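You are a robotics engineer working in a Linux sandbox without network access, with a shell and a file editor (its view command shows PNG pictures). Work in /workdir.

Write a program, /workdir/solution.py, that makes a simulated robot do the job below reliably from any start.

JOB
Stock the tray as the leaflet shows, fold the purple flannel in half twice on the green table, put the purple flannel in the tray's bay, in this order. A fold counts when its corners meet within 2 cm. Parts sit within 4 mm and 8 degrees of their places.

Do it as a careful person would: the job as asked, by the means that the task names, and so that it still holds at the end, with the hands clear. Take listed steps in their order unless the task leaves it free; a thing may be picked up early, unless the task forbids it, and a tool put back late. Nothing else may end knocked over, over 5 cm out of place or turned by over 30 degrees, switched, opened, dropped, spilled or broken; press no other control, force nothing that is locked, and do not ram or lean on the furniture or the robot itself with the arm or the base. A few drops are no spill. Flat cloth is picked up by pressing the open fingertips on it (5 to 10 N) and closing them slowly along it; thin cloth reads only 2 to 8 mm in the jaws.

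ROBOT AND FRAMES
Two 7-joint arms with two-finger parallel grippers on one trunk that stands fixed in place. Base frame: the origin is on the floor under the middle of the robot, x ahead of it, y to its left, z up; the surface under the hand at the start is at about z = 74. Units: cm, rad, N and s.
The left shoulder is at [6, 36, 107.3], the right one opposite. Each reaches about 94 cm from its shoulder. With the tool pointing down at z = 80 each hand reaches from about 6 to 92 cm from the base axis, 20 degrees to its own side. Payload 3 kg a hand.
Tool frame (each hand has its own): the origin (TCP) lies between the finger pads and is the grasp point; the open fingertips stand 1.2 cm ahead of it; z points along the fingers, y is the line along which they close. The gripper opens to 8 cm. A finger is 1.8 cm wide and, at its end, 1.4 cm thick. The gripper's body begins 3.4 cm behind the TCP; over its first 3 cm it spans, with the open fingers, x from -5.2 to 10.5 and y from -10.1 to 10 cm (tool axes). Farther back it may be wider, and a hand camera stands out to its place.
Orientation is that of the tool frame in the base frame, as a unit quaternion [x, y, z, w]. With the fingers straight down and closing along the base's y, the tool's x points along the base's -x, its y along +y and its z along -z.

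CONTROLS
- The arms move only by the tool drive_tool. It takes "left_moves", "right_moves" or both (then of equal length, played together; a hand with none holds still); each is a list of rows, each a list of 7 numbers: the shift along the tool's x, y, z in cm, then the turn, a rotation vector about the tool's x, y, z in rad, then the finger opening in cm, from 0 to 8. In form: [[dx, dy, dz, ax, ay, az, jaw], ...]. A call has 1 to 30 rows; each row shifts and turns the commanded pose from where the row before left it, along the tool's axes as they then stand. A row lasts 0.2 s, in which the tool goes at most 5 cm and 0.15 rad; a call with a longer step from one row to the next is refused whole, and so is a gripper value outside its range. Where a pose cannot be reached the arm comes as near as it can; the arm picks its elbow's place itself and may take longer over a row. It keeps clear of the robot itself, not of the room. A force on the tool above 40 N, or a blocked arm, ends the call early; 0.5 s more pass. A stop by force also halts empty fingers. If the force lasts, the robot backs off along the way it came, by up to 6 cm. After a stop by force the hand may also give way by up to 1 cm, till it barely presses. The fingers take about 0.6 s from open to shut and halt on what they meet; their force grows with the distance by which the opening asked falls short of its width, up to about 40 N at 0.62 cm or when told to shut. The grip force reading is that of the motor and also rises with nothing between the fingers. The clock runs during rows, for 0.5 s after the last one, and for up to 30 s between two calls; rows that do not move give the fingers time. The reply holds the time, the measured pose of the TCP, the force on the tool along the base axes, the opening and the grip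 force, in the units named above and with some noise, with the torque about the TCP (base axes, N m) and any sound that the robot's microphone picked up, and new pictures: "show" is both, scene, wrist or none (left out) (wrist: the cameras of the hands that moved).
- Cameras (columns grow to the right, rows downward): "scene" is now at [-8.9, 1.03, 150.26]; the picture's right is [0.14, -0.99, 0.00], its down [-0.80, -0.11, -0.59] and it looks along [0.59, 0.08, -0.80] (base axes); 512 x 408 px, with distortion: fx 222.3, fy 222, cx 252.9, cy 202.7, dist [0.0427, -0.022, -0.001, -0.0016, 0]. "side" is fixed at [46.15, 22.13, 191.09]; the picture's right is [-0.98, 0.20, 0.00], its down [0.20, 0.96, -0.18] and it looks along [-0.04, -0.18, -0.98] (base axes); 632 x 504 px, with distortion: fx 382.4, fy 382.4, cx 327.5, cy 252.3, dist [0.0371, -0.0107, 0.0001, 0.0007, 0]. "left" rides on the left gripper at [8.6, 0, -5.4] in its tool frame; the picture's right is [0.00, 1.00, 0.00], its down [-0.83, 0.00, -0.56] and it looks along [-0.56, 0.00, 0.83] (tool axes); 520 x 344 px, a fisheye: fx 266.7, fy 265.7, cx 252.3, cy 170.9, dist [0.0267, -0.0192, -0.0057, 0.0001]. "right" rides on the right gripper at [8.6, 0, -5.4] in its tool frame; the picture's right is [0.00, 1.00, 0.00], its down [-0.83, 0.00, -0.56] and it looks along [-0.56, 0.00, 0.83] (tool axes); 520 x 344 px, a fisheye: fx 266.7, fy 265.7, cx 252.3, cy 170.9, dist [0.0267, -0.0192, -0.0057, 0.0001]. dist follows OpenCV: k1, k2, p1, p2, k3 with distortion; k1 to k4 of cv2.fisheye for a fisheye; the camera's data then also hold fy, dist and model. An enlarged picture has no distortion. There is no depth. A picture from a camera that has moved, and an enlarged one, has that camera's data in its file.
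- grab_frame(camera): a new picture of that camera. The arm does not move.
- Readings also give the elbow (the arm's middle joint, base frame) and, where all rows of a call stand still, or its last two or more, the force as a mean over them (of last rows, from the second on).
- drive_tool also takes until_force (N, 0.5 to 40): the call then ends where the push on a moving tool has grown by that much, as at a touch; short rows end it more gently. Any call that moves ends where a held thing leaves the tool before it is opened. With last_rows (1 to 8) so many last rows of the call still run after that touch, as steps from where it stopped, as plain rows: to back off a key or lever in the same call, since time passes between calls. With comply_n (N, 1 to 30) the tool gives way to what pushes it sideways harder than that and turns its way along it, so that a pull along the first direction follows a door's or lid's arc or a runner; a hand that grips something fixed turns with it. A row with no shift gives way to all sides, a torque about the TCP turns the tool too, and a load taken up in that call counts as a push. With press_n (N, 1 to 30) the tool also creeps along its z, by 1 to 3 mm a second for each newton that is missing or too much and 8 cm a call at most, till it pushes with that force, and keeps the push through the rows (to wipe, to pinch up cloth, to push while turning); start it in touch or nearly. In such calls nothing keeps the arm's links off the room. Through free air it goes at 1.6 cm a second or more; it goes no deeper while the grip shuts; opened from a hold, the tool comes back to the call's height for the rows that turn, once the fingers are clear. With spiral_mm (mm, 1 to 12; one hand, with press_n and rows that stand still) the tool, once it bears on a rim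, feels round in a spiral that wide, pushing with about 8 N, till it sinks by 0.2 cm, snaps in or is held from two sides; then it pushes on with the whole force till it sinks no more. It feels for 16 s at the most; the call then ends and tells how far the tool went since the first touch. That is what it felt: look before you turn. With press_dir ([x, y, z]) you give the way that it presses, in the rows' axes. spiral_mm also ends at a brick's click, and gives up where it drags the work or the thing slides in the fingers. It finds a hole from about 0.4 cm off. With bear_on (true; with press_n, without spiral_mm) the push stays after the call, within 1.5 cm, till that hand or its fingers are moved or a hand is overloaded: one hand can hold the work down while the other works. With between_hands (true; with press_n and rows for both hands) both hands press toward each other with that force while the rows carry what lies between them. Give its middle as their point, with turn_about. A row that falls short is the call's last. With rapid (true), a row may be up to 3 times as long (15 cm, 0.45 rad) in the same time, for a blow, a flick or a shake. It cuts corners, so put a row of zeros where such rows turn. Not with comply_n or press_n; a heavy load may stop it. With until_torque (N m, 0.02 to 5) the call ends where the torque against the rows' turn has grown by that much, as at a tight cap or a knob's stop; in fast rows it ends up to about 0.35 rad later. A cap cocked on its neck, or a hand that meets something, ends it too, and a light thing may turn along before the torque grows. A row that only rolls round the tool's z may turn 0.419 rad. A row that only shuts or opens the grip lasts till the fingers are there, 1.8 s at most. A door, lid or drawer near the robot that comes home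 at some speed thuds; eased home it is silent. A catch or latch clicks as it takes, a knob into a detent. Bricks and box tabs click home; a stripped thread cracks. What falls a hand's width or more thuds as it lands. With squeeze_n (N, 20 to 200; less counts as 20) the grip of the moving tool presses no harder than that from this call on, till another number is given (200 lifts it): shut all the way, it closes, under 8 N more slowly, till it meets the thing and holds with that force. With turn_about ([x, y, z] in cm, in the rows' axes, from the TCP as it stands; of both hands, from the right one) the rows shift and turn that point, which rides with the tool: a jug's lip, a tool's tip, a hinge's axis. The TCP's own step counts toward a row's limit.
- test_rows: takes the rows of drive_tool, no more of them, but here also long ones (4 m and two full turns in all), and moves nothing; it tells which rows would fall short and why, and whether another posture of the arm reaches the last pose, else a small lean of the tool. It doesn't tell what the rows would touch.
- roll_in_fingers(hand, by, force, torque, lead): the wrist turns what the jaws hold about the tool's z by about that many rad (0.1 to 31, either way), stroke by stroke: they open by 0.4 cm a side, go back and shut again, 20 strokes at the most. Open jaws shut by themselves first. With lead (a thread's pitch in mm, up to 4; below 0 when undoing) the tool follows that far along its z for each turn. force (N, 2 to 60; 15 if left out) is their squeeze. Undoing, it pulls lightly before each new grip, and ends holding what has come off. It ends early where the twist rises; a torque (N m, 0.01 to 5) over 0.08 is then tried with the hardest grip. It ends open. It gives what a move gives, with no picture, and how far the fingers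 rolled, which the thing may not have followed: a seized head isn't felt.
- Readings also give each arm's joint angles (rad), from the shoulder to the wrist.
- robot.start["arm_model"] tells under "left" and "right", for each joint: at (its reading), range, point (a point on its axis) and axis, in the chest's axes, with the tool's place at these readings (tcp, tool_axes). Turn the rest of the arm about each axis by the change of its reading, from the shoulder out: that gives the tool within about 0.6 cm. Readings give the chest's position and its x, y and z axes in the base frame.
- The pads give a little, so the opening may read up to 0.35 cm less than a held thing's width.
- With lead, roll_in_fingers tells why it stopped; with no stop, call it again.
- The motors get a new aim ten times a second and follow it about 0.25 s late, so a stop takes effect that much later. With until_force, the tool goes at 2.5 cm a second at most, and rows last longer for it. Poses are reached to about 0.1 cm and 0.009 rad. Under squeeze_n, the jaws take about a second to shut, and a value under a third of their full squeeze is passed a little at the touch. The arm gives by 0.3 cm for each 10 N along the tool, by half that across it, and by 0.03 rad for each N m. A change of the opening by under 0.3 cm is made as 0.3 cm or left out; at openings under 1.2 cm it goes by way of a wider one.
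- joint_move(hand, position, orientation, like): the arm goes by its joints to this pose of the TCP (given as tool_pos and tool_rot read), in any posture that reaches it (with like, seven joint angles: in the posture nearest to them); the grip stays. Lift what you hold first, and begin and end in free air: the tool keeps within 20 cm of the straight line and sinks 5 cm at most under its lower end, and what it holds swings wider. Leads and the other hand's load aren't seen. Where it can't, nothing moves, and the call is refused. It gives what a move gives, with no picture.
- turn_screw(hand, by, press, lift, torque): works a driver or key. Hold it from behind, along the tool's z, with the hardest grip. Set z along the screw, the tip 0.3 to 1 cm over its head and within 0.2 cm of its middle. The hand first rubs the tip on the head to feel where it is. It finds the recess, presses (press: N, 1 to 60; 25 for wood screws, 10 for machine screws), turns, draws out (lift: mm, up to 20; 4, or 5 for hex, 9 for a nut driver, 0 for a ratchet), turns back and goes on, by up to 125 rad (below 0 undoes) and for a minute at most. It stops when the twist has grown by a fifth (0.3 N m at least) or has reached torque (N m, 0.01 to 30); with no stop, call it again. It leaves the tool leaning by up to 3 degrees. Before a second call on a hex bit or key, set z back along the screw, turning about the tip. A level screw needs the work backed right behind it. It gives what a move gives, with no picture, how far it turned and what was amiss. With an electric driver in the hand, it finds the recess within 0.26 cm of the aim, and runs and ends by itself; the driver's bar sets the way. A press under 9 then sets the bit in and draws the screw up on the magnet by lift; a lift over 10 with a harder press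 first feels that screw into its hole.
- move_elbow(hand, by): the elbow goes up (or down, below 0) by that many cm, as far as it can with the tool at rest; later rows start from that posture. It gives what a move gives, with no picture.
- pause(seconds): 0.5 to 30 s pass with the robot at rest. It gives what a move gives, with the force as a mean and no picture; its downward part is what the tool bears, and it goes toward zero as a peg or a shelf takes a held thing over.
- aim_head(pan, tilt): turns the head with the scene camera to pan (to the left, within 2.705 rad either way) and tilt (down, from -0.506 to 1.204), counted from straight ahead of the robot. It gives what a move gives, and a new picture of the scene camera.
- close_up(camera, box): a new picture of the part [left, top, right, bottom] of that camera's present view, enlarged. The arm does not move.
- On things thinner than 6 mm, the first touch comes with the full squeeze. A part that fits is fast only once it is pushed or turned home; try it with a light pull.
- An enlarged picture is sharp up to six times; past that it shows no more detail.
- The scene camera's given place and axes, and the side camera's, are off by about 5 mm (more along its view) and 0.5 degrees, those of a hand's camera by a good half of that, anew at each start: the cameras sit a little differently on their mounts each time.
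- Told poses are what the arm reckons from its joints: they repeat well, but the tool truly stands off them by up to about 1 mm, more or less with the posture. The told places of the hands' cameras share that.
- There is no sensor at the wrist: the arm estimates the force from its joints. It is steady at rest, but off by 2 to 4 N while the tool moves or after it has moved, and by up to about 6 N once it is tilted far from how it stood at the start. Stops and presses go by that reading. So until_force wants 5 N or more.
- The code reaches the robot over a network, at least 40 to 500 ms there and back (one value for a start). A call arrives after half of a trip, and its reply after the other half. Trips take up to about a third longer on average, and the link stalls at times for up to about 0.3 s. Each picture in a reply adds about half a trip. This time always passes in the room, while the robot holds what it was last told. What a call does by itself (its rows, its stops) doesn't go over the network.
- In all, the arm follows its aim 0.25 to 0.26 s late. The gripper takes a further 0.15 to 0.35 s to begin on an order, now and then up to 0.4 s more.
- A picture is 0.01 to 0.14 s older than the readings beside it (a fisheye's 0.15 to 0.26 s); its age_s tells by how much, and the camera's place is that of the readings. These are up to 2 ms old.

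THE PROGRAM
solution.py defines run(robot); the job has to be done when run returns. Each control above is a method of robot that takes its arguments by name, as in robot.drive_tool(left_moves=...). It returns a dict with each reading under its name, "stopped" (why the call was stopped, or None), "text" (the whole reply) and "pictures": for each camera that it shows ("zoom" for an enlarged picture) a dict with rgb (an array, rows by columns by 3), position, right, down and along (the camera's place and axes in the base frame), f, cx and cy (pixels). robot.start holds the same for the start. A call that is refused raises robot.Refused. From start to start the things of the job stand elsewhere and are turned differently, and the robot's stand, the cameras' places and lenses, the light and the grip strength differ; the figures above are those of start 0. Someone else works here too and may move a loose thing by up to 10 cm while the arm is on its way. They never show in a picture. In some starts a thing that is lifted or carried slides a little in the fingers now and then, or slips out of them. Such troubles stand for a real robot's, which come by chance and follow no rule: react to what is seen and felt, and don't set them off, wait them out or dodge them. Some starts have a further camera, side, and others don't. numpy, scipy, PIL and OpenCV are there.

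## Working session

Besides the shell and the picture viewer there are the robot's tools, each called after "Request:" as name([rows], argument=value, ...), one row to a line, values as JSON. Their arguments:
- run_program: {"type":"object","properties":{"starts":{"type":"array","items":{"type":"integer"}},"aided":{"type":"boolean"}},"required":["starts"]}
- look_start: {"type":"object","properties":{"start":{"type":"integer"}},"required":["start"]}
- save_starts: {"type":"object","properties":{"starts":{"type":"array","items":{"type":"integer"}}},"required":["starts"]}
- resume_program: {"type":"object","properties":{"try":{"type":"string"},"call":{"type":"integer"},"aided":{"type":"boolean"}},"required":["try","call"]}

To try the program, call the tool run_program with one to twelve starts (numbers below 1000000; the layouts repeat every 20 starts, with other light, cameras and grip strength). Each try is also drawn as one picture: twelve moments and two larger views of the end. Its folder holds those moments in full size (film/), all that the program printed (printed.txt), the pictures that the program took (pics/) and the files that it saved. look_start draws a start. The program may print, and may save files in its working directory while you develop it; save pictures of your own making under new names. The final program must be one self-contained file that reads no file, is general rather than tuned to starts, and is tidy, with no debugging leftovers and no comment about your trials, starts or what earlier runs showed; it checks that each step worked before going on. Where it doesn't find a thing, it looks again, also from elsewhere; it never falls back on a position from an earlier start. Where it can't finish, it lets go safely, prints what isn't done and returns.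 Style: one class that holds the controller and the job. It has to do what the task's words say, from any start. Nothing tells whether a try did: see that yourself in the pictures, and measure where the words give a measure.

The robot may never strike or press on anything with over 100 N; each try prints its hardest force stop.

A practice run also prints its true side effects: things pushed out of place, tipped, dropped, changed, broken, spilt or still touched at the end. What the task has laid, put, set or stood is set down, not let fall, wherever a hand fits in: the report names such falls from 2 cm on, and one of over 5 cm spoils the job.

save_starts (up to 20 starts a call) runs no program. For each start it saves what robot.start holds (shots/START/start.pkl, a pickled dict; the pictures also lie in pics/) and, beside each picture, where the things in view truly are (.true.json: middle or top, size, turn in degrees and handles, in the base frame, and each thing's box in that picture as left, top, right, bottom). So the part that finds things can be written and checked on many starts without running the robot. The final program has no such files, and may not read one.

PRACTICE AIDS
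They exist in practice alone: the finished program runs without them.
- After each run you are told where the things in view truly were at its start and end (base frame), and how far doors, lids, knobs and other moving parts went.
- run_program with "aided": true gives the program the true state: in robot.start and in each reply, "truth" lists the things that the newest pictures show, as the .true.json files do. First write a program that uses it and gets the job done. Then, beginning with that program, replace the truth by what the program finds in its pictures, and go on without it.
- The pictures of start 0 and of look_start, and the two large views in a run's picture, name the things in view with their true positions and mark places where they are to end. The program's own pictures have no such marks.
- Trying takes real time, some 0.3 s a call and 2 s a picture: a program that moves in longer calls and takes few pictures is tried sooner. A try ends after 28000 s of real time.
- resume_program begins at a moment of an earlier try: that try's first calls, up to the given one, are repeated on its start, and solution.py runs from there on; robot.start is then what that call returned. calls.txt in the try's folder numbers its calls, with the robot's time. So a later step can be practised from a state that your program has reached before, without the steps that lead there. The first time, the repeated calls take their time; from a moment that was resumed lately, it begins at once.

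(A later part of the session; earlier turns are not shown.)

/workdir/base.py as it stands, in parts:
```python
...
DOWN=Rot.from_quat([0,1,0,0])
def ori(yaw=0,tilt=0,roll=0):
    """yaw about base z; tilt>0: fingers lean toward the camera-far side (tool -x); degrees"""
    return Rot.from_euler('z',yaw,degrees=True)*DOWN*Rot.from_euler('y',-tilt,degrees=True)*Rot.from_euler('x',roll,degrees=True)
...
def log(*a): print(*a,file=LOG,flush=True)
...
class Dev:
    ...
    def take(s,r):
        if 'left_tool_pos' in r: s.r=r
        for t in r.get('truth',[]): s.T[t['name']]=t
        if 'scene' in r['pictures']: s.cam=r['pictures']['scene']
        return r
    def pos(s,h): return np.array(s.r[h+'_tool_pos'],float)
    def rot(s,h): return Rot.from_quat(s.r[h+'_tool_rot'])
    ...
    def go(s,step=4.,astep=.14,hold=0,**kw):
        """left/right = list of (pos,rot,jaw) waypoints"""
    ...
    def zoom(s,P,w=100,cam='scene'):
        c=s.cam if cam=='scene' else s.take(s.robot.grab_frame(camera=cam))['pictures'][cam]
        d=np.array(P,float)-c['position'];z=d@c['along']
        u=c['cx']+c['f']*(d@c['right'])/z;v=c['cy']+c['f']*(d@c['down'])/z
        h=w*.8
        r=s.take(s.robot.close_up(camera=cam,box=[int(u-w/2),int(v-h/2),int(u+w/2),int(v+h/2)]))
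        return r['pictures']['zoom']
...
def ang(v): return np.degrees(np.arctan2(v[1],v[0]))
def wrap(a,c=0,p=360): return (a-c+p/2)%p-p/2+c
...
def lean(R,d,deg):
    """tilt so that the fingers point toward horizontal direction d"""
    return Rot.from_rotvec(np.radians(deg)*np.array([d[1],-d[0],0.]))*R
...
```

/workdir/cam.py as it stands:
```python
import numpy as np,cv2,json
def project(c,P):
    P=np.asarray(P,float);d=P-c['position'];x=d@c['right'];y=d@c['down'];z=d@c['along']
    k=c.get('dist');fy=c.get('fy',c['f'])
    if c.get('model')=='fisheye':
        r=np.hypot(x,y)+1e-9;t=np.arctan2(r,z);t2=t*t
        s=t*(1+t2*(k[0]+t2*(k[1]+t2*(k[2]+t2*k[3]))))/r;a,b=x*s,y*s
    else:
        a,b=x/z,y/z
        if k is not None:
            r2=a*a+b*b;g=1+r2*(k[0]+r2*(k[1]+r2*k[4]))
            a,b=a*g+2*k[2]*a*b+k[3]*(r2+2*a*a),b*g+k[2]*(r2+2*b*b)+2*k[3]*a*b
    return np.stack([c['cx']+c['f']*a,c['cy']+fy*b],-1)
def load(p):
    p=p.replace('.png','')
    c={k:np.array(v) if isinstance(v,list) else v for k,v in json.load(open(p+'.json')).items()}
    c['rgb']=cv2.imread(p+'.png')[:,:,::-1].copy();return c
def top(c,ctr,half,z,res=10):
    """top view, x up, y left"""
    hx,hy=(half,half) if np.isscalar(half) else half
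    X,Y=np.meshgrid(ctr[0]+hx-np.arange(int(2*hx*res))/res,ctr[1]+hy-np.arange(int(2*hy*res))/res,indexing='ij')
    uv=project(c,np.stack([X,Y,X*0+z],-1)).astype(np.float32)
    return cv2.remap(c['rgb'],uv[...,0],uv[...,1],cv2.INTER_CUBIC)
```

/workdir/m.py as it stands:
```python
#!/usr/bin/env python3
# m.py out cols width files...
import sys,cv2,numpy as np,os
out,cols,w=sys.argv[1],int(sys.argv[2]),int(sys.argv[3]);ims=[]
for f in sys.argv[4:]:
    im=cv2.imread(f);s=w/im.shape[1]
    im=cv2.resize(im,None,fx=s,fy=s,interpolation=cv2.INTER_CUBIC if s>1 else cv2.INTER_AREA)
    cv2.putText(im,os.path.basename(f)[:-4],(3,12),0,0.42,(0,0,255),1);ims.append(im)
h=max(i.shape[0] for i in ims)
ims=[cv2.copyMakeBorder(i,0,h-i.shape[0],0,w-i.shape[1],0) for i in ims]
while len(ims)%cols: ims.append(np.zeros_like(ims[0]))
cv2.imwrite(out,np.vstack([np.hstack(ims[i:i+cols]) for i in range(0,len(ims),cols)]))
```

View /workdir/v/a.png

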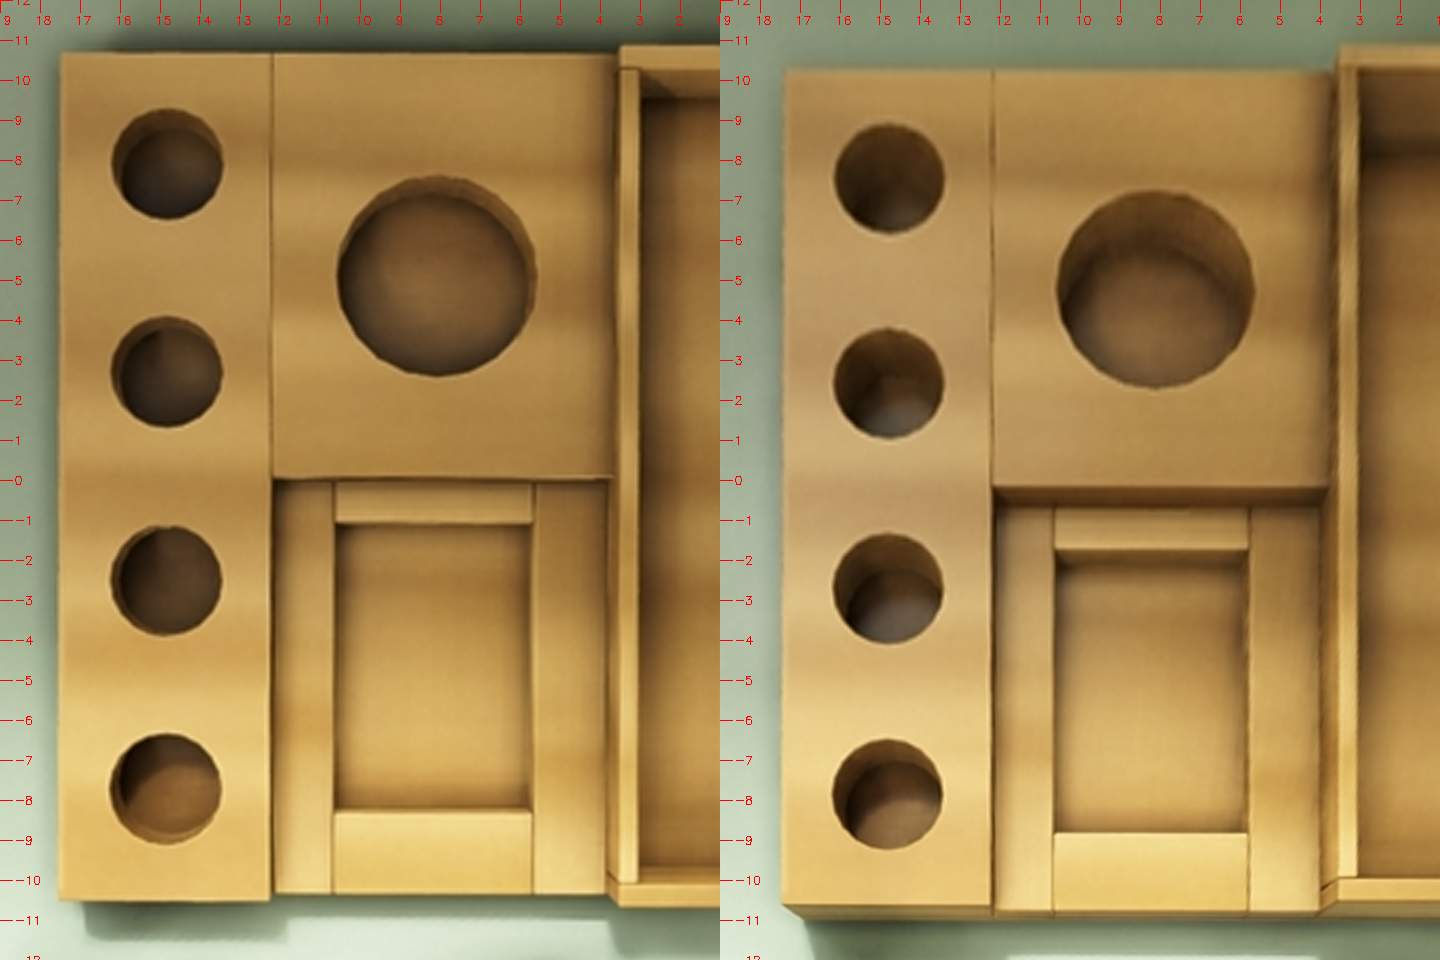

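```bash
cd /workdir && cat > fitlib.py <<'E'
import numpy as np, cv2
from scipy.spatial.transform import Rotation as Rot
from scipy.ndimage import map_coordinates
from cam import load
class View:
    def __init__(s,pic,mount=None):
        s.pic=pic;s.rgb=np.asarray(pic['rgb']);s.mount=np.zeros(6) if mount is None else mount
        s.img=cv2.GaussianBlur(np.sqrt(s.rgb.astype(np.float32)/255+.01),(0,0),.8)
        s.told=np.array([pic['right'],pic['down'],pic['along']],float)
    def frame(s,mount=None):
        m=s.mount if mount is None else mount
        return np.array(s.pic['position'],float)+m[:3]@s.told,Rot.from_rotvec(m[3:]).as_matrix()@s.told
    def project(s,P,mount=None):
        o,A=s.frame(mount);d=(np.asarray(P,float)-o)@A.T;x,y,z=d[...,0],d[...,1],d[...,2];c=s.pic;k=c.get('dist')
        if c.get('model')=='fisheye':
            r=np.hypot(x,y)+1e-9;t=np.arctan2(r,z);t2=t*t
            g=t*(1+t2*(k[0]+t2*(k[1]+t2*(k[2]+t2*k[3]))))/r;a,b=x*g,y*g
        else:
            a,b=x/z,y/z
            if k is not None:
                r2=a*a+b*b;g=1+r2*(k[0]+r2*(k[1]+r2*k[4]))
                a,b=a*g+2*k[2]*a*b+k[3]*(r2+2*a*a),b*g+k[2]*(r2+2*b*b)+2*k[3]*a*b
        return np.stack([c['cx']+c['f']*a,c['cy']+c.get('fy',c['f'])*b],-1)
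    def sample(s,uv,img=None):
        img=s.img if img is None else img
        q=uv.reshape(-1,uv.shape[-2],2).astype(np.float32)
        return cv2.remap(img,q[...,0],q[...,1],cv2.INTER_LINEAR,borderMode=cv2.BORDER_REPLICATE).reshape(uv.shape[:-1]+img.shape[2:])
    def inside(s,uv,m=3):
        h,w=s.rgb.shape[:2];return (uv[...,0]>m)&(uv[...,0]<w-1-m)&(uv[...,1]>m)&(uv[...,1]<h-1-m)
def circle(c,r,n=24):
    a=np.arange(n)*2*np.pi/n;u=np.stack([np.cos(a),np.sin(a),0*a],1)
    return np.array(c)+r*u,np.stack([-u[:,1],u[:,0],0*a],1)
def line(a,b,n=8):
    a,b=np.array(a,float),np.array(b,float);t=(np.arange(n)+.5)/n
    return a+t[:,None]*(b-a),np.tile((b-a)/np.linalg.norm(b-a),(n,1))
def cat(L): return np.vstack([l[0] for l in L]),np.vstack([l[1] for l in L])
def edges(v,P,T,reach,mount=None):
    uv=v.project(P,mount);t=v.project(P+.05*T,mount)-uv;t/=np.linalg.norm(t,axis=1,keepdims=True)+1e-9
    n=np.stack([-t[:,1],t[:,0]],1);o=np.arange(-reach-1,reach+1.01,.5)
    q=uv[:,None]+o[None,:,None]*n[:,None]
    pr=sum(v.sample(q+k*t[:,None]) for k in(-1.5,0,1.5))/3
    g=np.linalg.norm(pr[:,2:]-pr[:,:-2],axis=-1);o=o[1:-1]
    sc=g*np.exp(-.5*(o/reach)**2);sc[:,1:-1]*=(g[:,1:-1]>=g[:,2:])&(g[:,1:-1]>=g[:,:-2]);sc[:,[0,-1]]=0
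    i=np.clip(sc.argmax(1),1,len(o)-2);k=np.arange(len(P));a,b,c=g[k,i-1],g[k,i],g[k,i+1]
    d=o[i]+.25*(a-c)/np.minimum(a-2*b+c,-1e-6)
    w=np.clip(b/.03,0,1)*(sc.max(1)>0)*v.inside(uv)
    return uv+np.clip(d,-reach,reach)[:,None]*n,n,w
def fit(views,model,x,sig,reaches=(8,5,3,2,2),mount=None):
    """model(x,v)->P,T ; mount: slice of x"""
    x=np.array(x,float);x0=x.copy();sig=np.array(sig,float);mt=lambda x:None if mount is None else x[mount]
    for reach in reaches:
        E=[edges(v,*model(x,v),reach,mt(x)) for v in views]
        res=lambda x:np.concatenate([((v.project(model(x,v)[0],mt(x))-e[0])*e[1]).sum(1) for v,e in zip(views,E)])
        w0=np.concatenate([e[2] for e in E]);r=res(x)
        J=np.stack([(res(x+np.eye(len(x))[i]*sig[i]*1e-3)-r)*1e3 for i in range(len(x))],1);d=np.zeros(len(x))
        for _ in range(6):
            w=w0/(1+((r+J@d)/(.3*reach))**2)
            H=J.T@(w[:,None]*J)+np.eye(len(x));d=-np.linalg.solve(H,J.T@(w*r)+(x-x0)/sig)
        x=x+d*sig
    r=res(x)
    return x,(w0*(abs(r)<1)).mean(),np.sqrt((w*r*r).sum()/w.sum()),np.sqrt(np.diag(np.linalg.inv(H)))*sig
def draw(v,P,mount=None,k=2):
    im=cv2.resize(v.rgb[:,:,::-1],None,fx=k,fy=k,interpolation=cv2.INTER_CUBIC)
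    for u in v.project(P,mount):
        if np.all(abs(u)<3000): cv2.circle(im,tuple(int(a) for a in (u+.5)*k),1,(0,0,255),-1)
    return im
E
cat > g2.py <<'E'
from fitlib import *
import pickle,glob,json
np.set_printoptions(precision=3,suppress=True,linewidth=200)
names='hx0 hx1 hx2 hx3 hy hr tx ty tr zd zf dx0 dx1 dy0 dy1 ye xe yw zw'.split()
g0=[-8,-2.65,2.65,8,15.1,1.43,5.2,8.2,2.55,76.1,75.3,-8.6,-1.1,5.6,10.8,18,11,3.1,76.8]
for st in(5,13,15):
    d=f'runs/016_start{st}/';T=pickle.load(open(d+'truth.pkl','rb'));tc=np.array(T['welcome tray']['centre'])*[1,1,0]
    fs=[f for f in sorted(glob.glob(d+'pics/*zoom.png'))][3:7]
    V=[View(load(f)) for f in fs]
    def model(x,v):
        g=dict(zip(names,x[6:]));L=[circle([g[f'hx{i}'],g['hy'],g['zd']],g['hr']) for i in range(4)]+[circle([g['tx'],g['ty'],g['zd']],g['tr'],36)]
        z=g['zf'];c=[[g['dx0'],g['dy0'],z],[g['dx1'],g['dy0'],z],[g['dx1'],g['dy1'],z],[g['dx0'],g['dy1'],z]]
        L+=[line(c[i],c[(i+1)%4]) for i in range(4)]
        z=g['zd'];L+=[line([-11,g['ye'],z],[11,g['ye'],z],20),line([g['xe'],18,z],[g['xe'],4,z],10),line([-g['xe'],18,z],[-g['xe'],13,z],6),line([-10,g['yw'],g['zw']],[10,g['yw'],g['zw']],16)]
        P,Tt=cat(L);return P+tc,Tt
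    x,q,rms,sd=fit(V,model,[0]*6+g0,[.3]*3+[.006]*3+[.2]*len(g0),(8,6,4,3,2,2),slice(0,6))
    print(st,q,rms,x[:6],sd[:6]);print({n:round(a,2) for n,a in zip(names,x[6:])});print(sd[6:])
    if st==5: cv2.imwrite('v/a.png',np.hstack([draw(v,model(x,v)[0],x[:6]) for v in V[1:3]]))
print([json.load(open('runs/016_start5/pics/'+n+'.json')) for n in('002_scene','003_zoom')])
E
python3 g2.py
```

```text
5 0.9797142 0.1738815219332764 [ 0.163 -0.204 -0.583  0.005  0.001  0.002] [0.032 0.057 0.122 0.001 0.001 0.001]
{'hx0': np.float64(-7.95), 'hx1': np.float64(-2.58), 'hx2': np.float64(2.8), 'hx3': np.float64(8.17), 'hy': np.float64(15.1), 'hr': np.float64(1.42), 'tx': np.float64(5.28), 'ty': np.float64(8.14), 'tr': np.float64(2.58), 'zd': np.float64(76.3), 'zf': np.float64(75.45), 'dx0': np.float64(-8.67), 'dx1': np.float64(-1.04), 'dy0': np.float64(5.51), 'dy1': np.float64(10.79), 'ye': np.float64(17.88), 'xe': np.float64(11.04), 'yw': np.float64(3.09), 'zw': np.float64(76.88)}
[0.034 0.016 0.017 0.035 0.018 0.007 0.024 0.016 0.013 0.03  0.039 0.037 0.017 0.027 0.016 0.029 0.044 0.033 0.04 ]
13 0.9965406 0.16629002588680486 [ 0.02  -0.113  0.078  0.005 -0.004  0.002] [0.032 0.054 0.114 0.001 0.001 0.001]
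{'hx0': np.float64(-8.12), 'hx1': np.float64(-2.72), 'hx2': np.float64(2.69), 'hx3': np.float64(8.09), 'hy': np.float64(15.11), 'hr': np.float64(1.43), 'tx': np.float64(5.19), 'ty': np.float64(8.11), 'tr': np.float64(2.6), 'zd': np.float64(76.12), 'zf': np.float64(75.29), 'dx0': np.float64(-8.86), 'dx1': np.float64(-1.16), 'dy0': np.float64(5.46), 'dy1': np.float64(10.77), 'ye': np.float64(17.9), 'xe': np.float64(10.99), 'yw': np.float64(3.04), 'zw': np.float64(76.72)}
[0.034 0.016 0.016 0.033 0.018 0.007 0.022 0.016 0.012 0.029 0.038 0.037 0.016 0.026 0.015 0.029 0.043 0.032 0.04 ]
15 0.9928254 0.19211940416007967 [-0.187 -0.055 -0.041  0.     0.    -0.002] [0.031 0.056 0.114 0.001 0.001 0.001]
{'hx0': np.float64(-8.1), 'hx1': np.float64(-2.71), 'hx2': np.float64(2.68), 'hx3': np.float64(8.07), 'hy': np.float64(15.11), 'hr': np.float64(1.42), 'tx': np.float64(5.16), 'ty': np.float64(8.12), 'tr': np.float64(2.58), 'zd': np.float64(76.18), 'zf': np.float64(75.36), 'dx0': np.float64(-8.84), 'dx1': np.float64(-1.2), 'dy0': np.float64(5.49), 'dy1': np.float64(10.77), 'ye': np.float64(17.89), 'xe': np.float64(10.97), 'yw': np.float64(3.06), 'zw': np.float64(76.8)}
[0.033 0.016 0.017 0.033 0.018 0.007 0.023 0.016 0.012 0.03  0.04  0.037 0.017 0.026 0.016 0.028 0.043 0.032 0.04 ]
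[{'position': [-8.45, 1.2, 150.9], 'right': [0.15, -0.9887, 0.0], 'down': [-0.7442, -0.1129, -0.6583], 'along': [0.6508, 0.0988, -0.7528], 'f': 243.5, 'cx': 252.9, 'cy': 202.7, 'fy': 243.2, 'dist': [0.0427, -0.022, -0.001, -0.0016, 0], 'model': 'radial', 'age_s': 0.094}, {'position': [-8.45, 1.2, 150.9], 'right': [0.15, -0.9887, 0.0], 'down': [-0.7442, -0.1129, -0.6583], 'along': [0.6509, 0.0988, -0.7527], 'f': 734.6, 'cx': 442.3, 'cy': 161.7, 'age_s': 0.065}]
```

View /workdir/v/a.png

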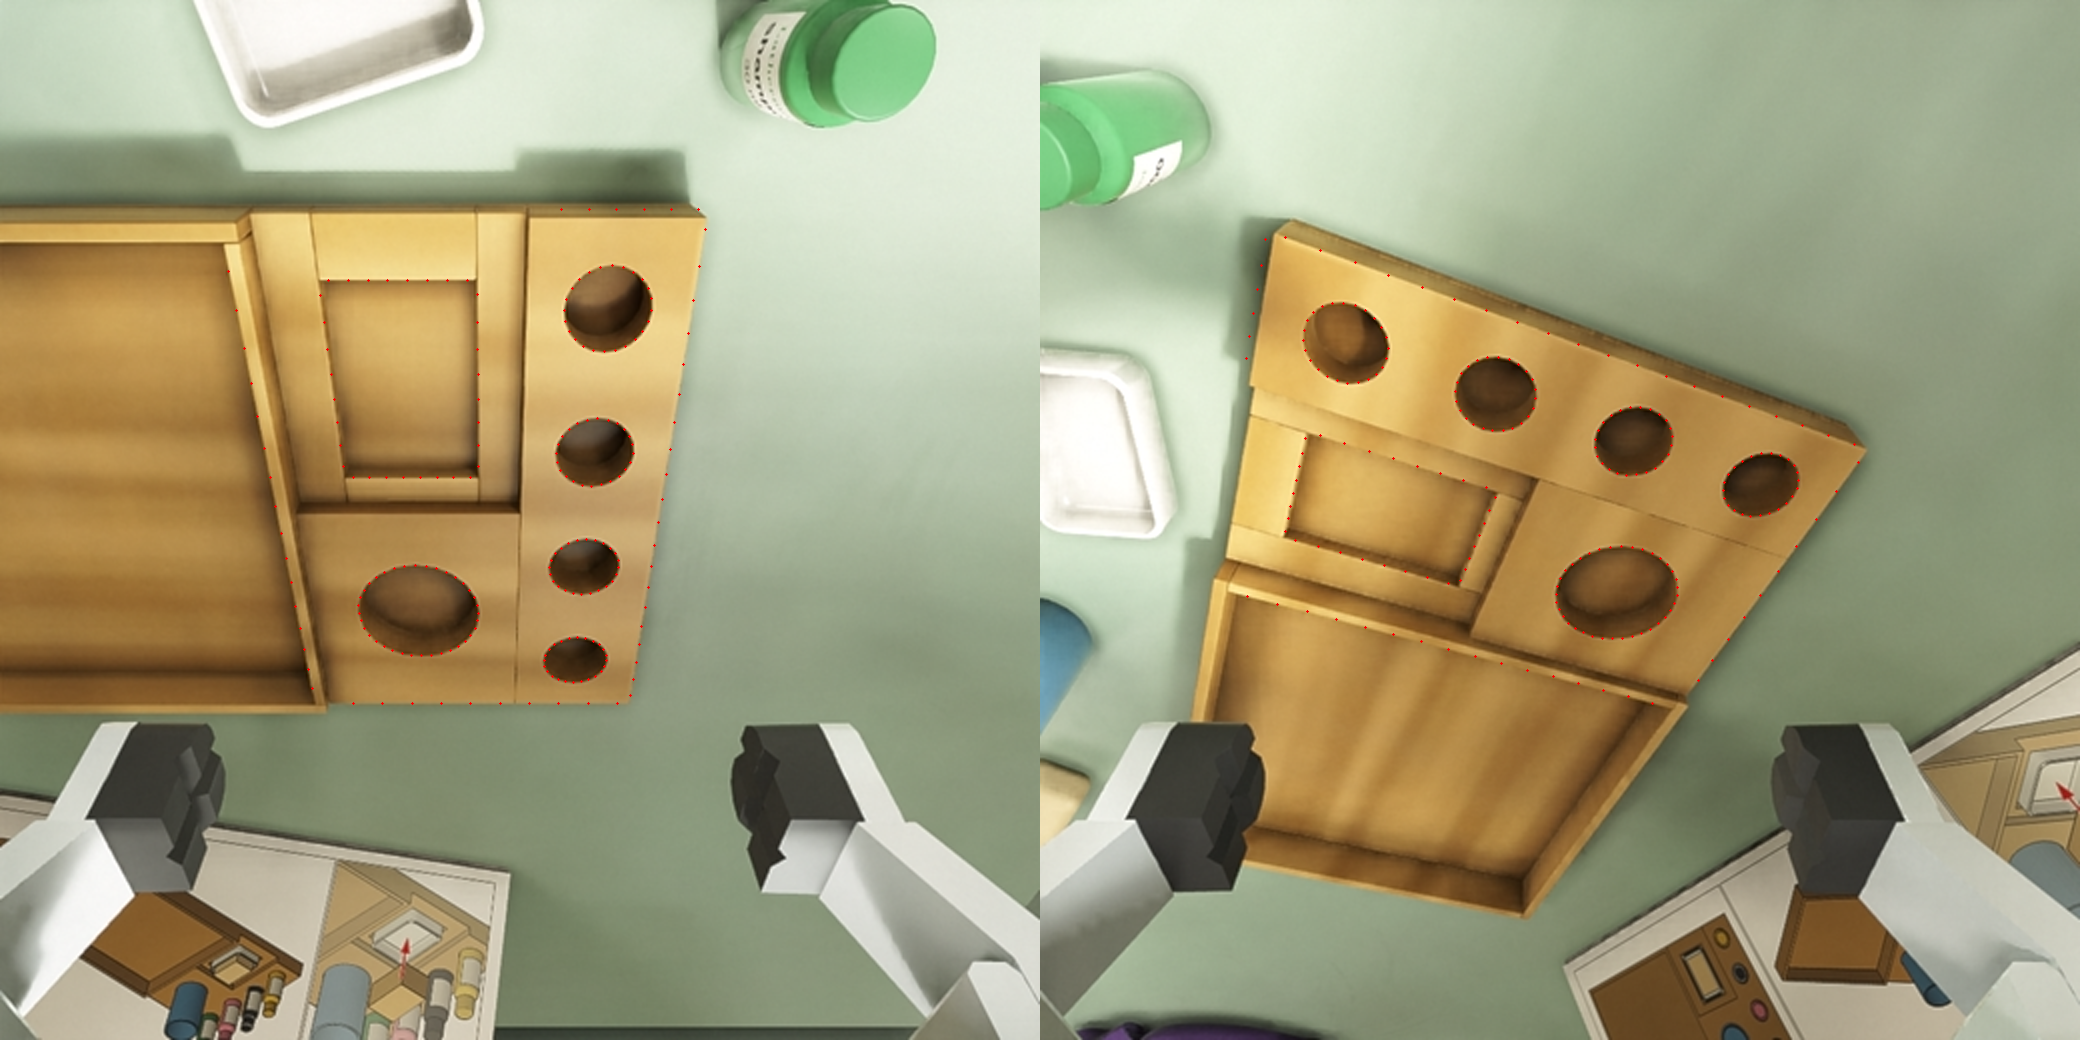

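```bash
cd /workdir
ls runs/016_start5/pics/*zoom.png | tail -7 > /tmp/l; ls runs/016_start13/pics/*zoom.png | tail -7 >> /tmp/l; python3 m.py v/a.png 5 380 $(cat /tmp/l)
```

```text
(no output)
```

View /workdir/v/a.png

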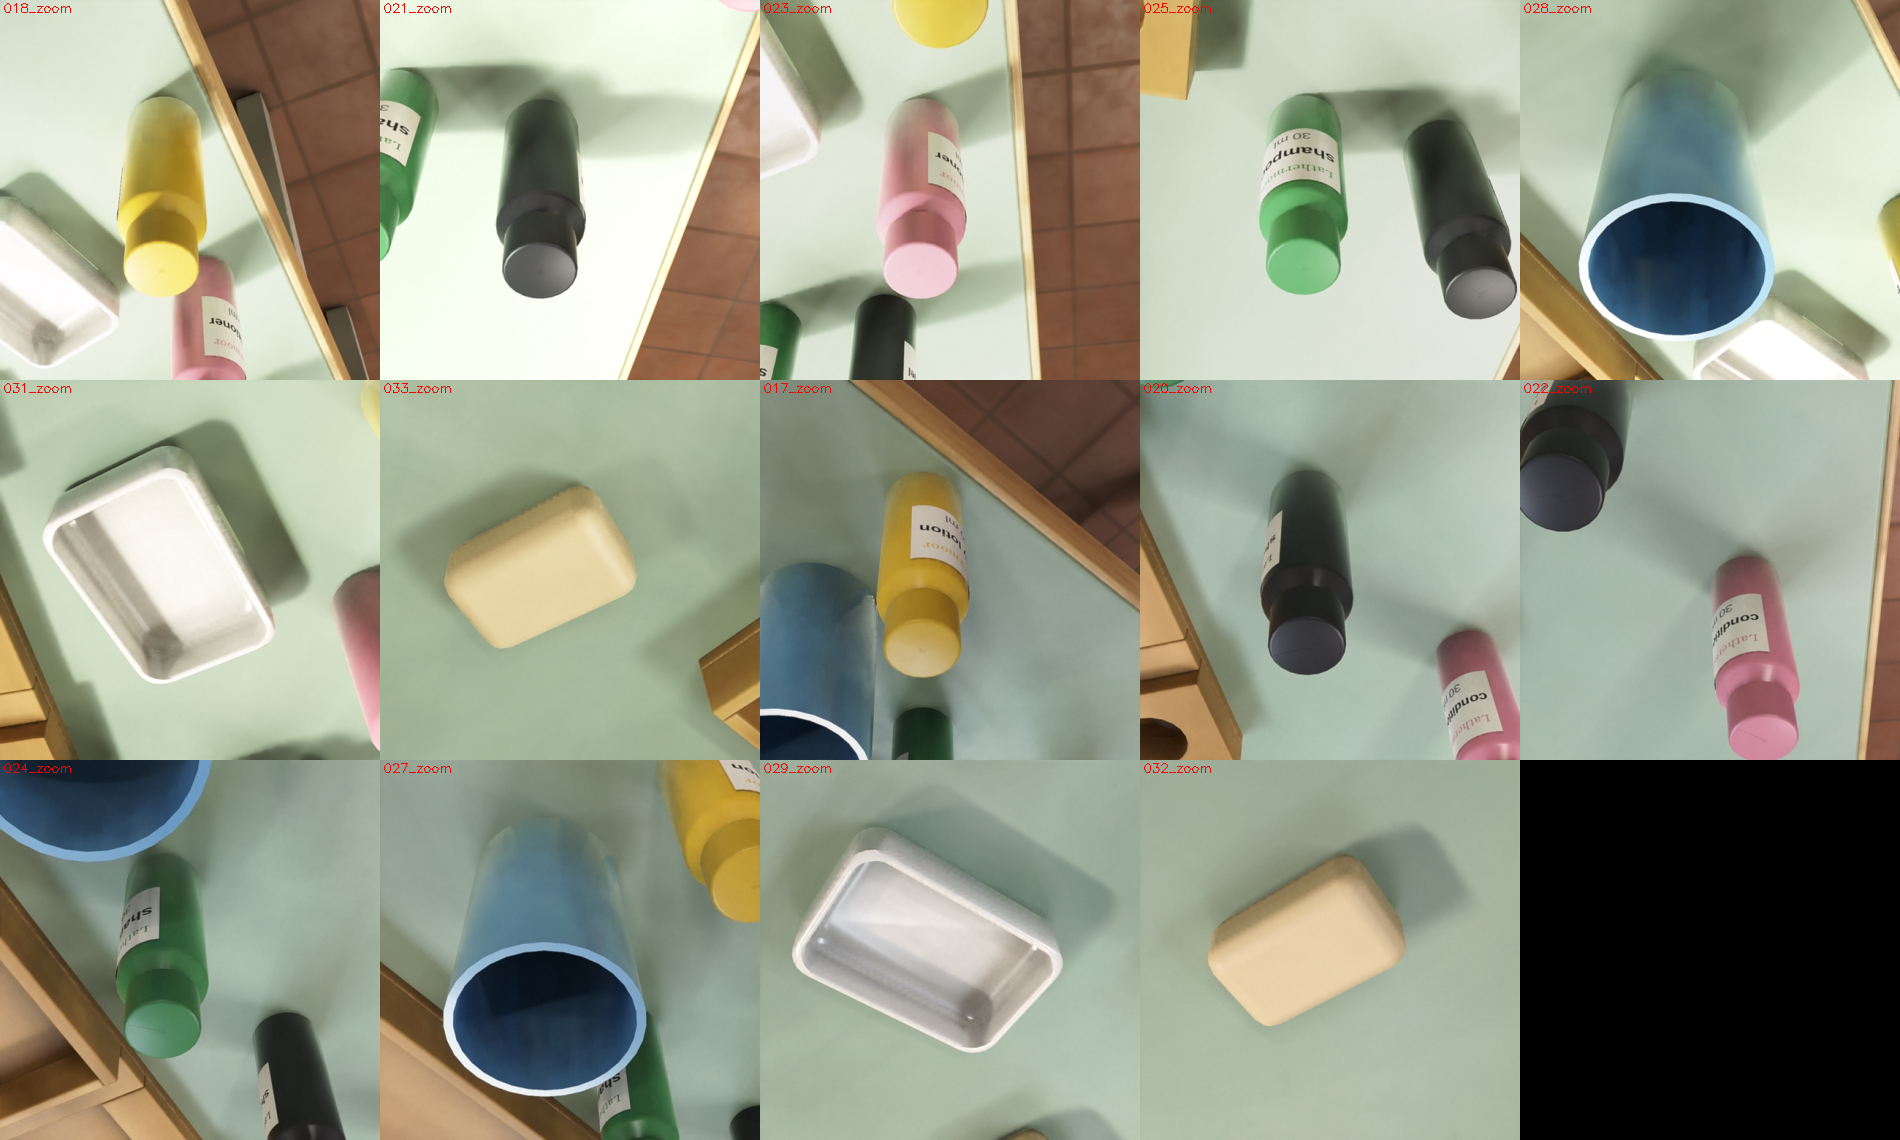

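```bash
cd /workdir && cat > g3.py <<'E'
from fitlib import *
import pickle,glob,json
np.set_printoptions(precision=2,suppress=True,linewidth=200)
M={5:[0.163,-0.204,-0.583,.005,.001,.002],13:[.02,-.113,.078,.005,-.004,.002],15:[-.187,-.055,-.041,0,0,-.002]}
N=('little yellow bottle','little black bottle','little pink bottle','little green bottle','blue tumbler','soap dish','guest soap')
rows=[];un=[]
for st in(13,15,5):
    d=f'runs/016_start{st}/';T=pickle.load(open(d+'truth.pkl','rb'))
    fs=sorted(glob.glob(d+'pics/*zoom.png'))[-7:];row=[]
    for n,f in zip(N,fs):
        v=View(load(f),np.array(M[st]));c=np.array(T[n]['centre'])*[1,1,0]
        if 'bottle' in n:
            x,q,rms,sd=fit([v],lambda x,v:circle(c+[x[0],x[1],82],x[2]),[0,0,1],[.2,.2,.2]);print(st,n,x,q,T[n]['yaw'])
            c=c+[x[0],x[1],0]
            a,z=np.meshgrid(np.radians(np.arange(-180,180)+T[n]['yaw']),np.arange(82,74,-.04))
            P=c+np.stack([1.32*np.cos(a),1.32*np.sin(a),z],-1);im=v.sample(v.project(P),v.rgb)[:,:,::-1].copy()
            o=v.frame()[0]-c;im[(np.cos(a)*o[0]+np.sin(a)*o[1])<1.3]=0
            im[:,::30]=(0,0,255);un.append(im)
        if 'tumbler' in n:
            x,q,rms,sd=fit([v],lambda x,v:cat([circle(c+[x[0],x[1],82],x[2]),circle(c+[x[0],x[1],82],x[3])]),[0,0,2.7,2.45],[.2]*4,(4,3,2,2));print(st,n,x,q);c=c+[x[0],x[1],0]
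        if n in N[2:] and st!=5:
            if n in N[:5]:
                o=v.frame()[0]-c;u=np.array([-o[1],o[0],0])/np.hypot(*o[:2]);a,z=np.meshgrid(np.arange(-3,3,.02),np.arange(83,73,-.02))
                im=v.sample(v.project(c+a[...,None]*u+z[...,None]*[0,0,1]),v.rgb)[:,:,::-1].copy()
            else:
                R=Rot.from_euler('z',T[n]['yaw'],degrees=True);a,b=np.meshgrid(np.arange(-3,3,.02),np.arange(5,-5,-.02))
                im=v.sample(v.project(c+R.apply(np.stack([a,b,0*a+T[n]['foot_top_z'][1]],-1).reshape(-1,3)).reshape(*a.shape,3)),v.rgb)[:,:,::-1].copy()
            im[::50,::3]=(0,0,255);im[::3,::50]=(0,0,255);row.append(im)
    if row: rows.append(np.hstack(row))
cv2.imwrite('v/a.png',np.vstack(rows));cv2.imwrite('v/b.png',np.vstack([np.hstack(un[i:i+4]) for i in(0,4,8)]))
E
python3 g3.py
```

```text
13 little yellow bottle [ 0.01 -0.08  0.99] 0.80453116 -107.0
13 little black bottle [-0.01 -0.13  1.02] 0.74676543 93.0
13 little pink bottle [ 0.   -0.13  1.02] 0.5416667 54.0
13 little green bottle [-0.   -0.08  1.  ] 0.77024764 48.0
13 blue tumbler [-0.01 -0.08  2.69  2.43] 1.0
15 little yellow bottle [-0.02 -0.09  1.02] 0.8333333 -166.0
15 little black bottle [-0.   -0.05  1.01] 0.9166667 99.0
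15 little pink bottle [-0.07 -0.06  1.  ] 0.8333333 125.0
15 little green bottle [-0.04 -0.05  1.01] 0.78868943 -68.0
15 blue tumbler [-0.03 -0.06  2.69  2.43] 1.0
5 little yellow bottle [0.11 0.01 1.03] 0.8669963 122.0
5 little black bottle [ 0.06 -0.    1.02] 0.8333333 -120.0
5 little pink bottle [0.12 0.01 1.02] 0.8333333 -89.0
5 little green bottle [0.03 0.01 1.02] 0.8333333 28.0
5 blue tumbler [ 0.1  -0.05  2.7   2.44] 0.9981167
```

View /workdir/v/a.png

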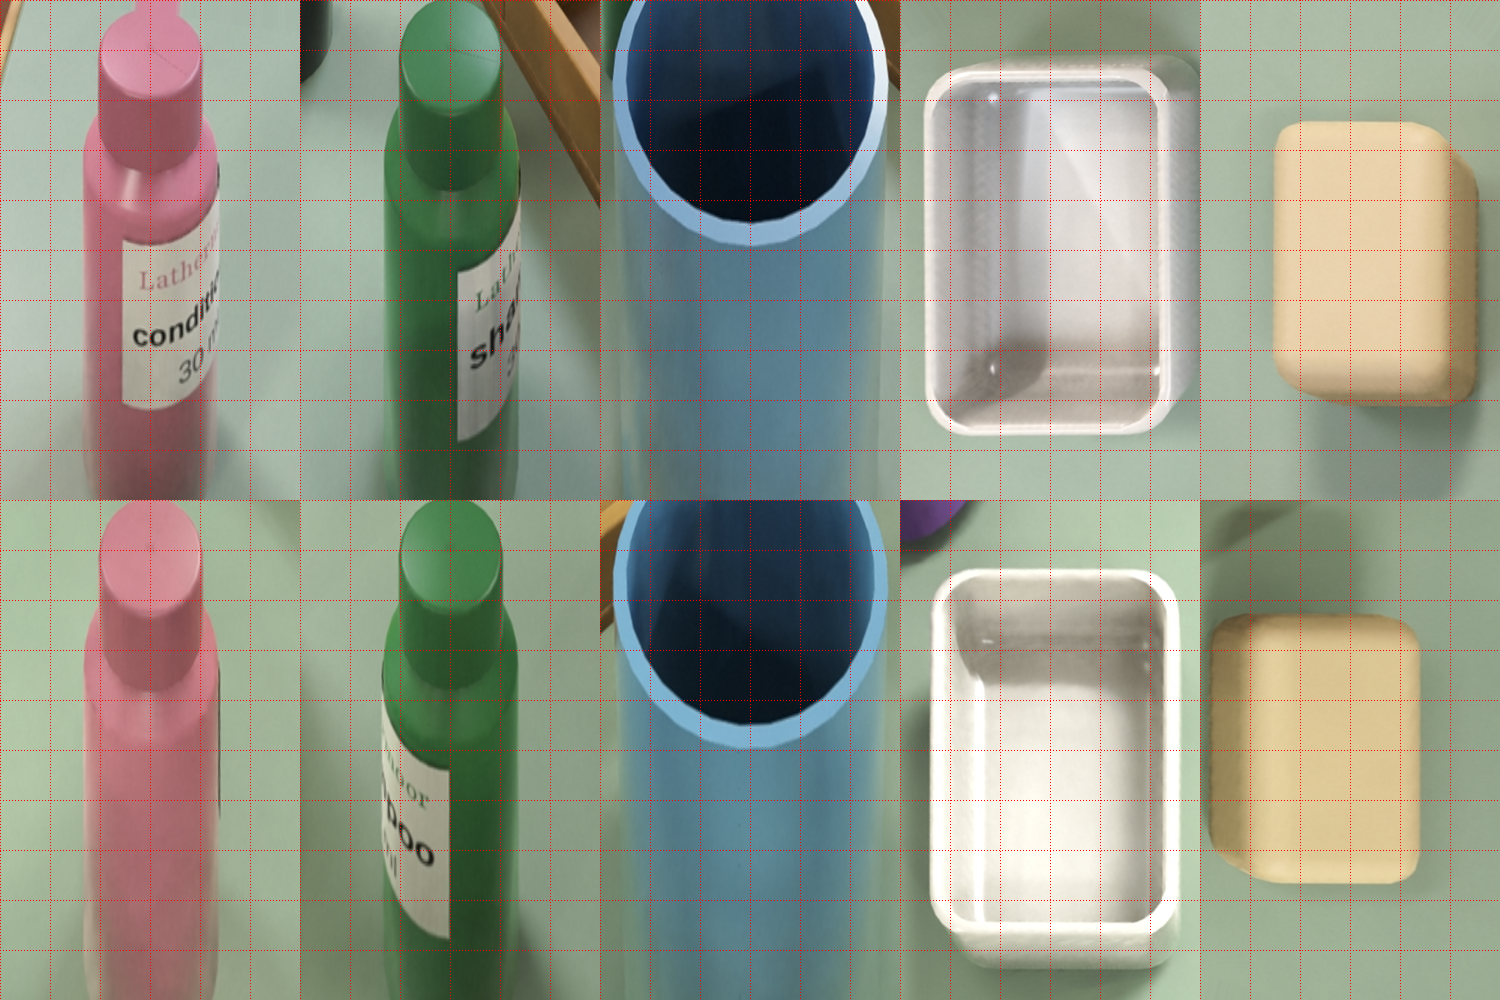

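View /workdir/v/b.png

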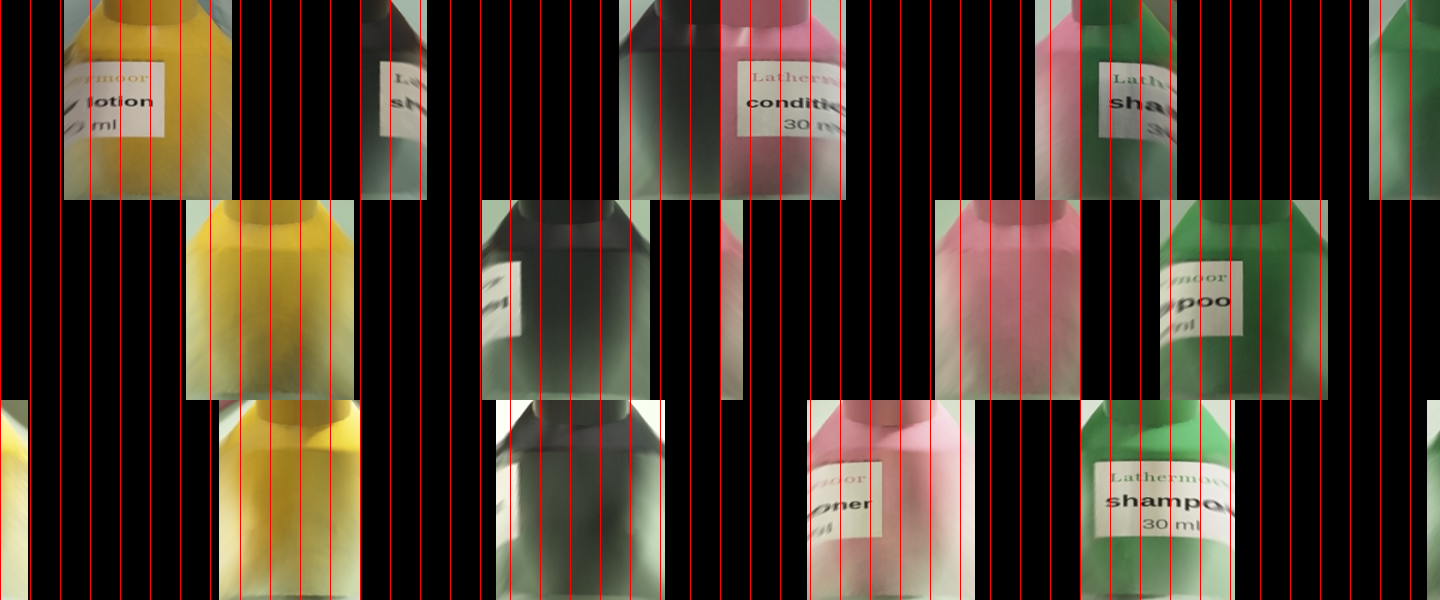

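```bash
cd /workdir
cat > e11.py <<'E'
def run(robot):
    s=Dev(robot)
    s.go(left=([40,45,104],DOWN,8),right=([35,-65,112],DOWN,8),show='both')
    tc=np.array(s.T['welcome tray']['centre'])*[1,1,0]
    def tr(n,tag):
        t=s.T[n];c=np.array(t['centre']);log('   ',tag,'t',s.r['t'],s.r['stopped'],'rel tool',s.rot('left').inv().apply(c-s.pos('left')),'rel tray',c-tc,'yaw',t['yaw'],'tilt',t['tilt'],'gap',s.r['left_finger_gap'],s.r['left_grip_force'],'F',s.r['left_ft_force'])
    cur=[0]
    def to(p,yaw,j=None,ln=0,**kw):
        p0=s.pos('left');y0=cur[0];cur[0]=yaw
        s.go(left=[(p0+(np.array(p)-p0)*k/2,lean(ori(y0+(yaw-y0)*k/2),(0,1),ln*k/2),j) for k in(1,2)],hold=1,**kw)
    jobs=[('little yellow bottle',(-8.1,15.1),0),('little black bottle',(-2.7,15.1),.1),('little pink bottle',(2.7,15.1),.2),('little green bottle',(8.1,15.1),.3),('blue tumbler',(5.2,8.1),.1),('soap dish',(-5,8.12),0),('guest soap',(-5,8.12),0)]
    for n,h,e in jobs:
        log(n);c=np.array(s.T[n]['centre']);az=ang(c[:2]-[6,36])
        for k in range(3):
            c=np.array(s.T[n]['centre']);y=s.T[n]['yaw'];az=ang(c[:2]-[6,36])
            if 'bottle' in n: yaw=wrap(y+90,az-45);yp=0;g=P(c,79.3);op=4.2;off=np.zeros(2)
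            if 'bottle' in n and abs(yaw-az+45)>150: d=-40*np.sign(yaw-az+45);yaw+=d;yp=d
            if 'tumbler' in n: yaw=az;yp=0;g=P(c,80.6);op=7;off=np.zeros(2)
            if 'dish' in n: yaw=wrap(y,az-45,180);yp=90;g=P(c[:2]+ori(yaw).apply([0,3.56,0])[:2],76.15);op=2.4;off=np.array([-3.56,0])
            if n=='guest soap': yaw=wrap(y+90,az-20,180);yp=0;g=P(c,76.5);op=5.5;off=np.zeros(2)
            to(P(g,92),yaw,op,show='wrist')
            if np.linalg.norm(np.array(s.T[n]['centre'])-c)<.15: break
            log('   MOVED',c,s.T[n]['centre'])
        s.go(left=(g,),step=2,hold=1);s.go(left=(g,None,0),hold=1,show='wrist');tr(n,'shut')
        s.go(left=(P(g,g[2]+10),),step=3,show='wrist');tr(n,'lift')
        if s.r['stopped']: continue
        t=np.array(h)+tc[:2]+off+[e*.7,e*.7];z=g[2]+.6
        ln=10 if n=='guest soap' else 0
        to(P(t,g[2]+10),yp,ln=ln,show='wrist');tr(n,'over')
        if s.r['stopped']: s.go(left=(None,None,8),hold=5,show='both');tr(n,'lost');continue
        if ln: t=t+[0,-.2];z=78.4
        s.go(left=(P(t,z+2.2),),step=2,hold=1,show='wrist');tr(n,'near')
        s.go(left=(P(t,z),),step=.4,until_force=6,show='wrist');tr(n,'down')
        if s.pos('left')[2]>z+.5 and not ln:
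            s.take(robot.drive_tool(left_moves=[[0]*7]*3,press_n=8,spiral_mm=4,show='wrist'));tr(n,'spiral');log(s.r['text'][:200])
        s.go(left=(None,None,op-.5),hold=1);s.go(left=(P(s.pos('left'),92),),show='wrist');tr(n,'END')
    to([40,60,104],0,show='both')
E
cat base.py e11.py > solution.py
```

```text
(no output)
```

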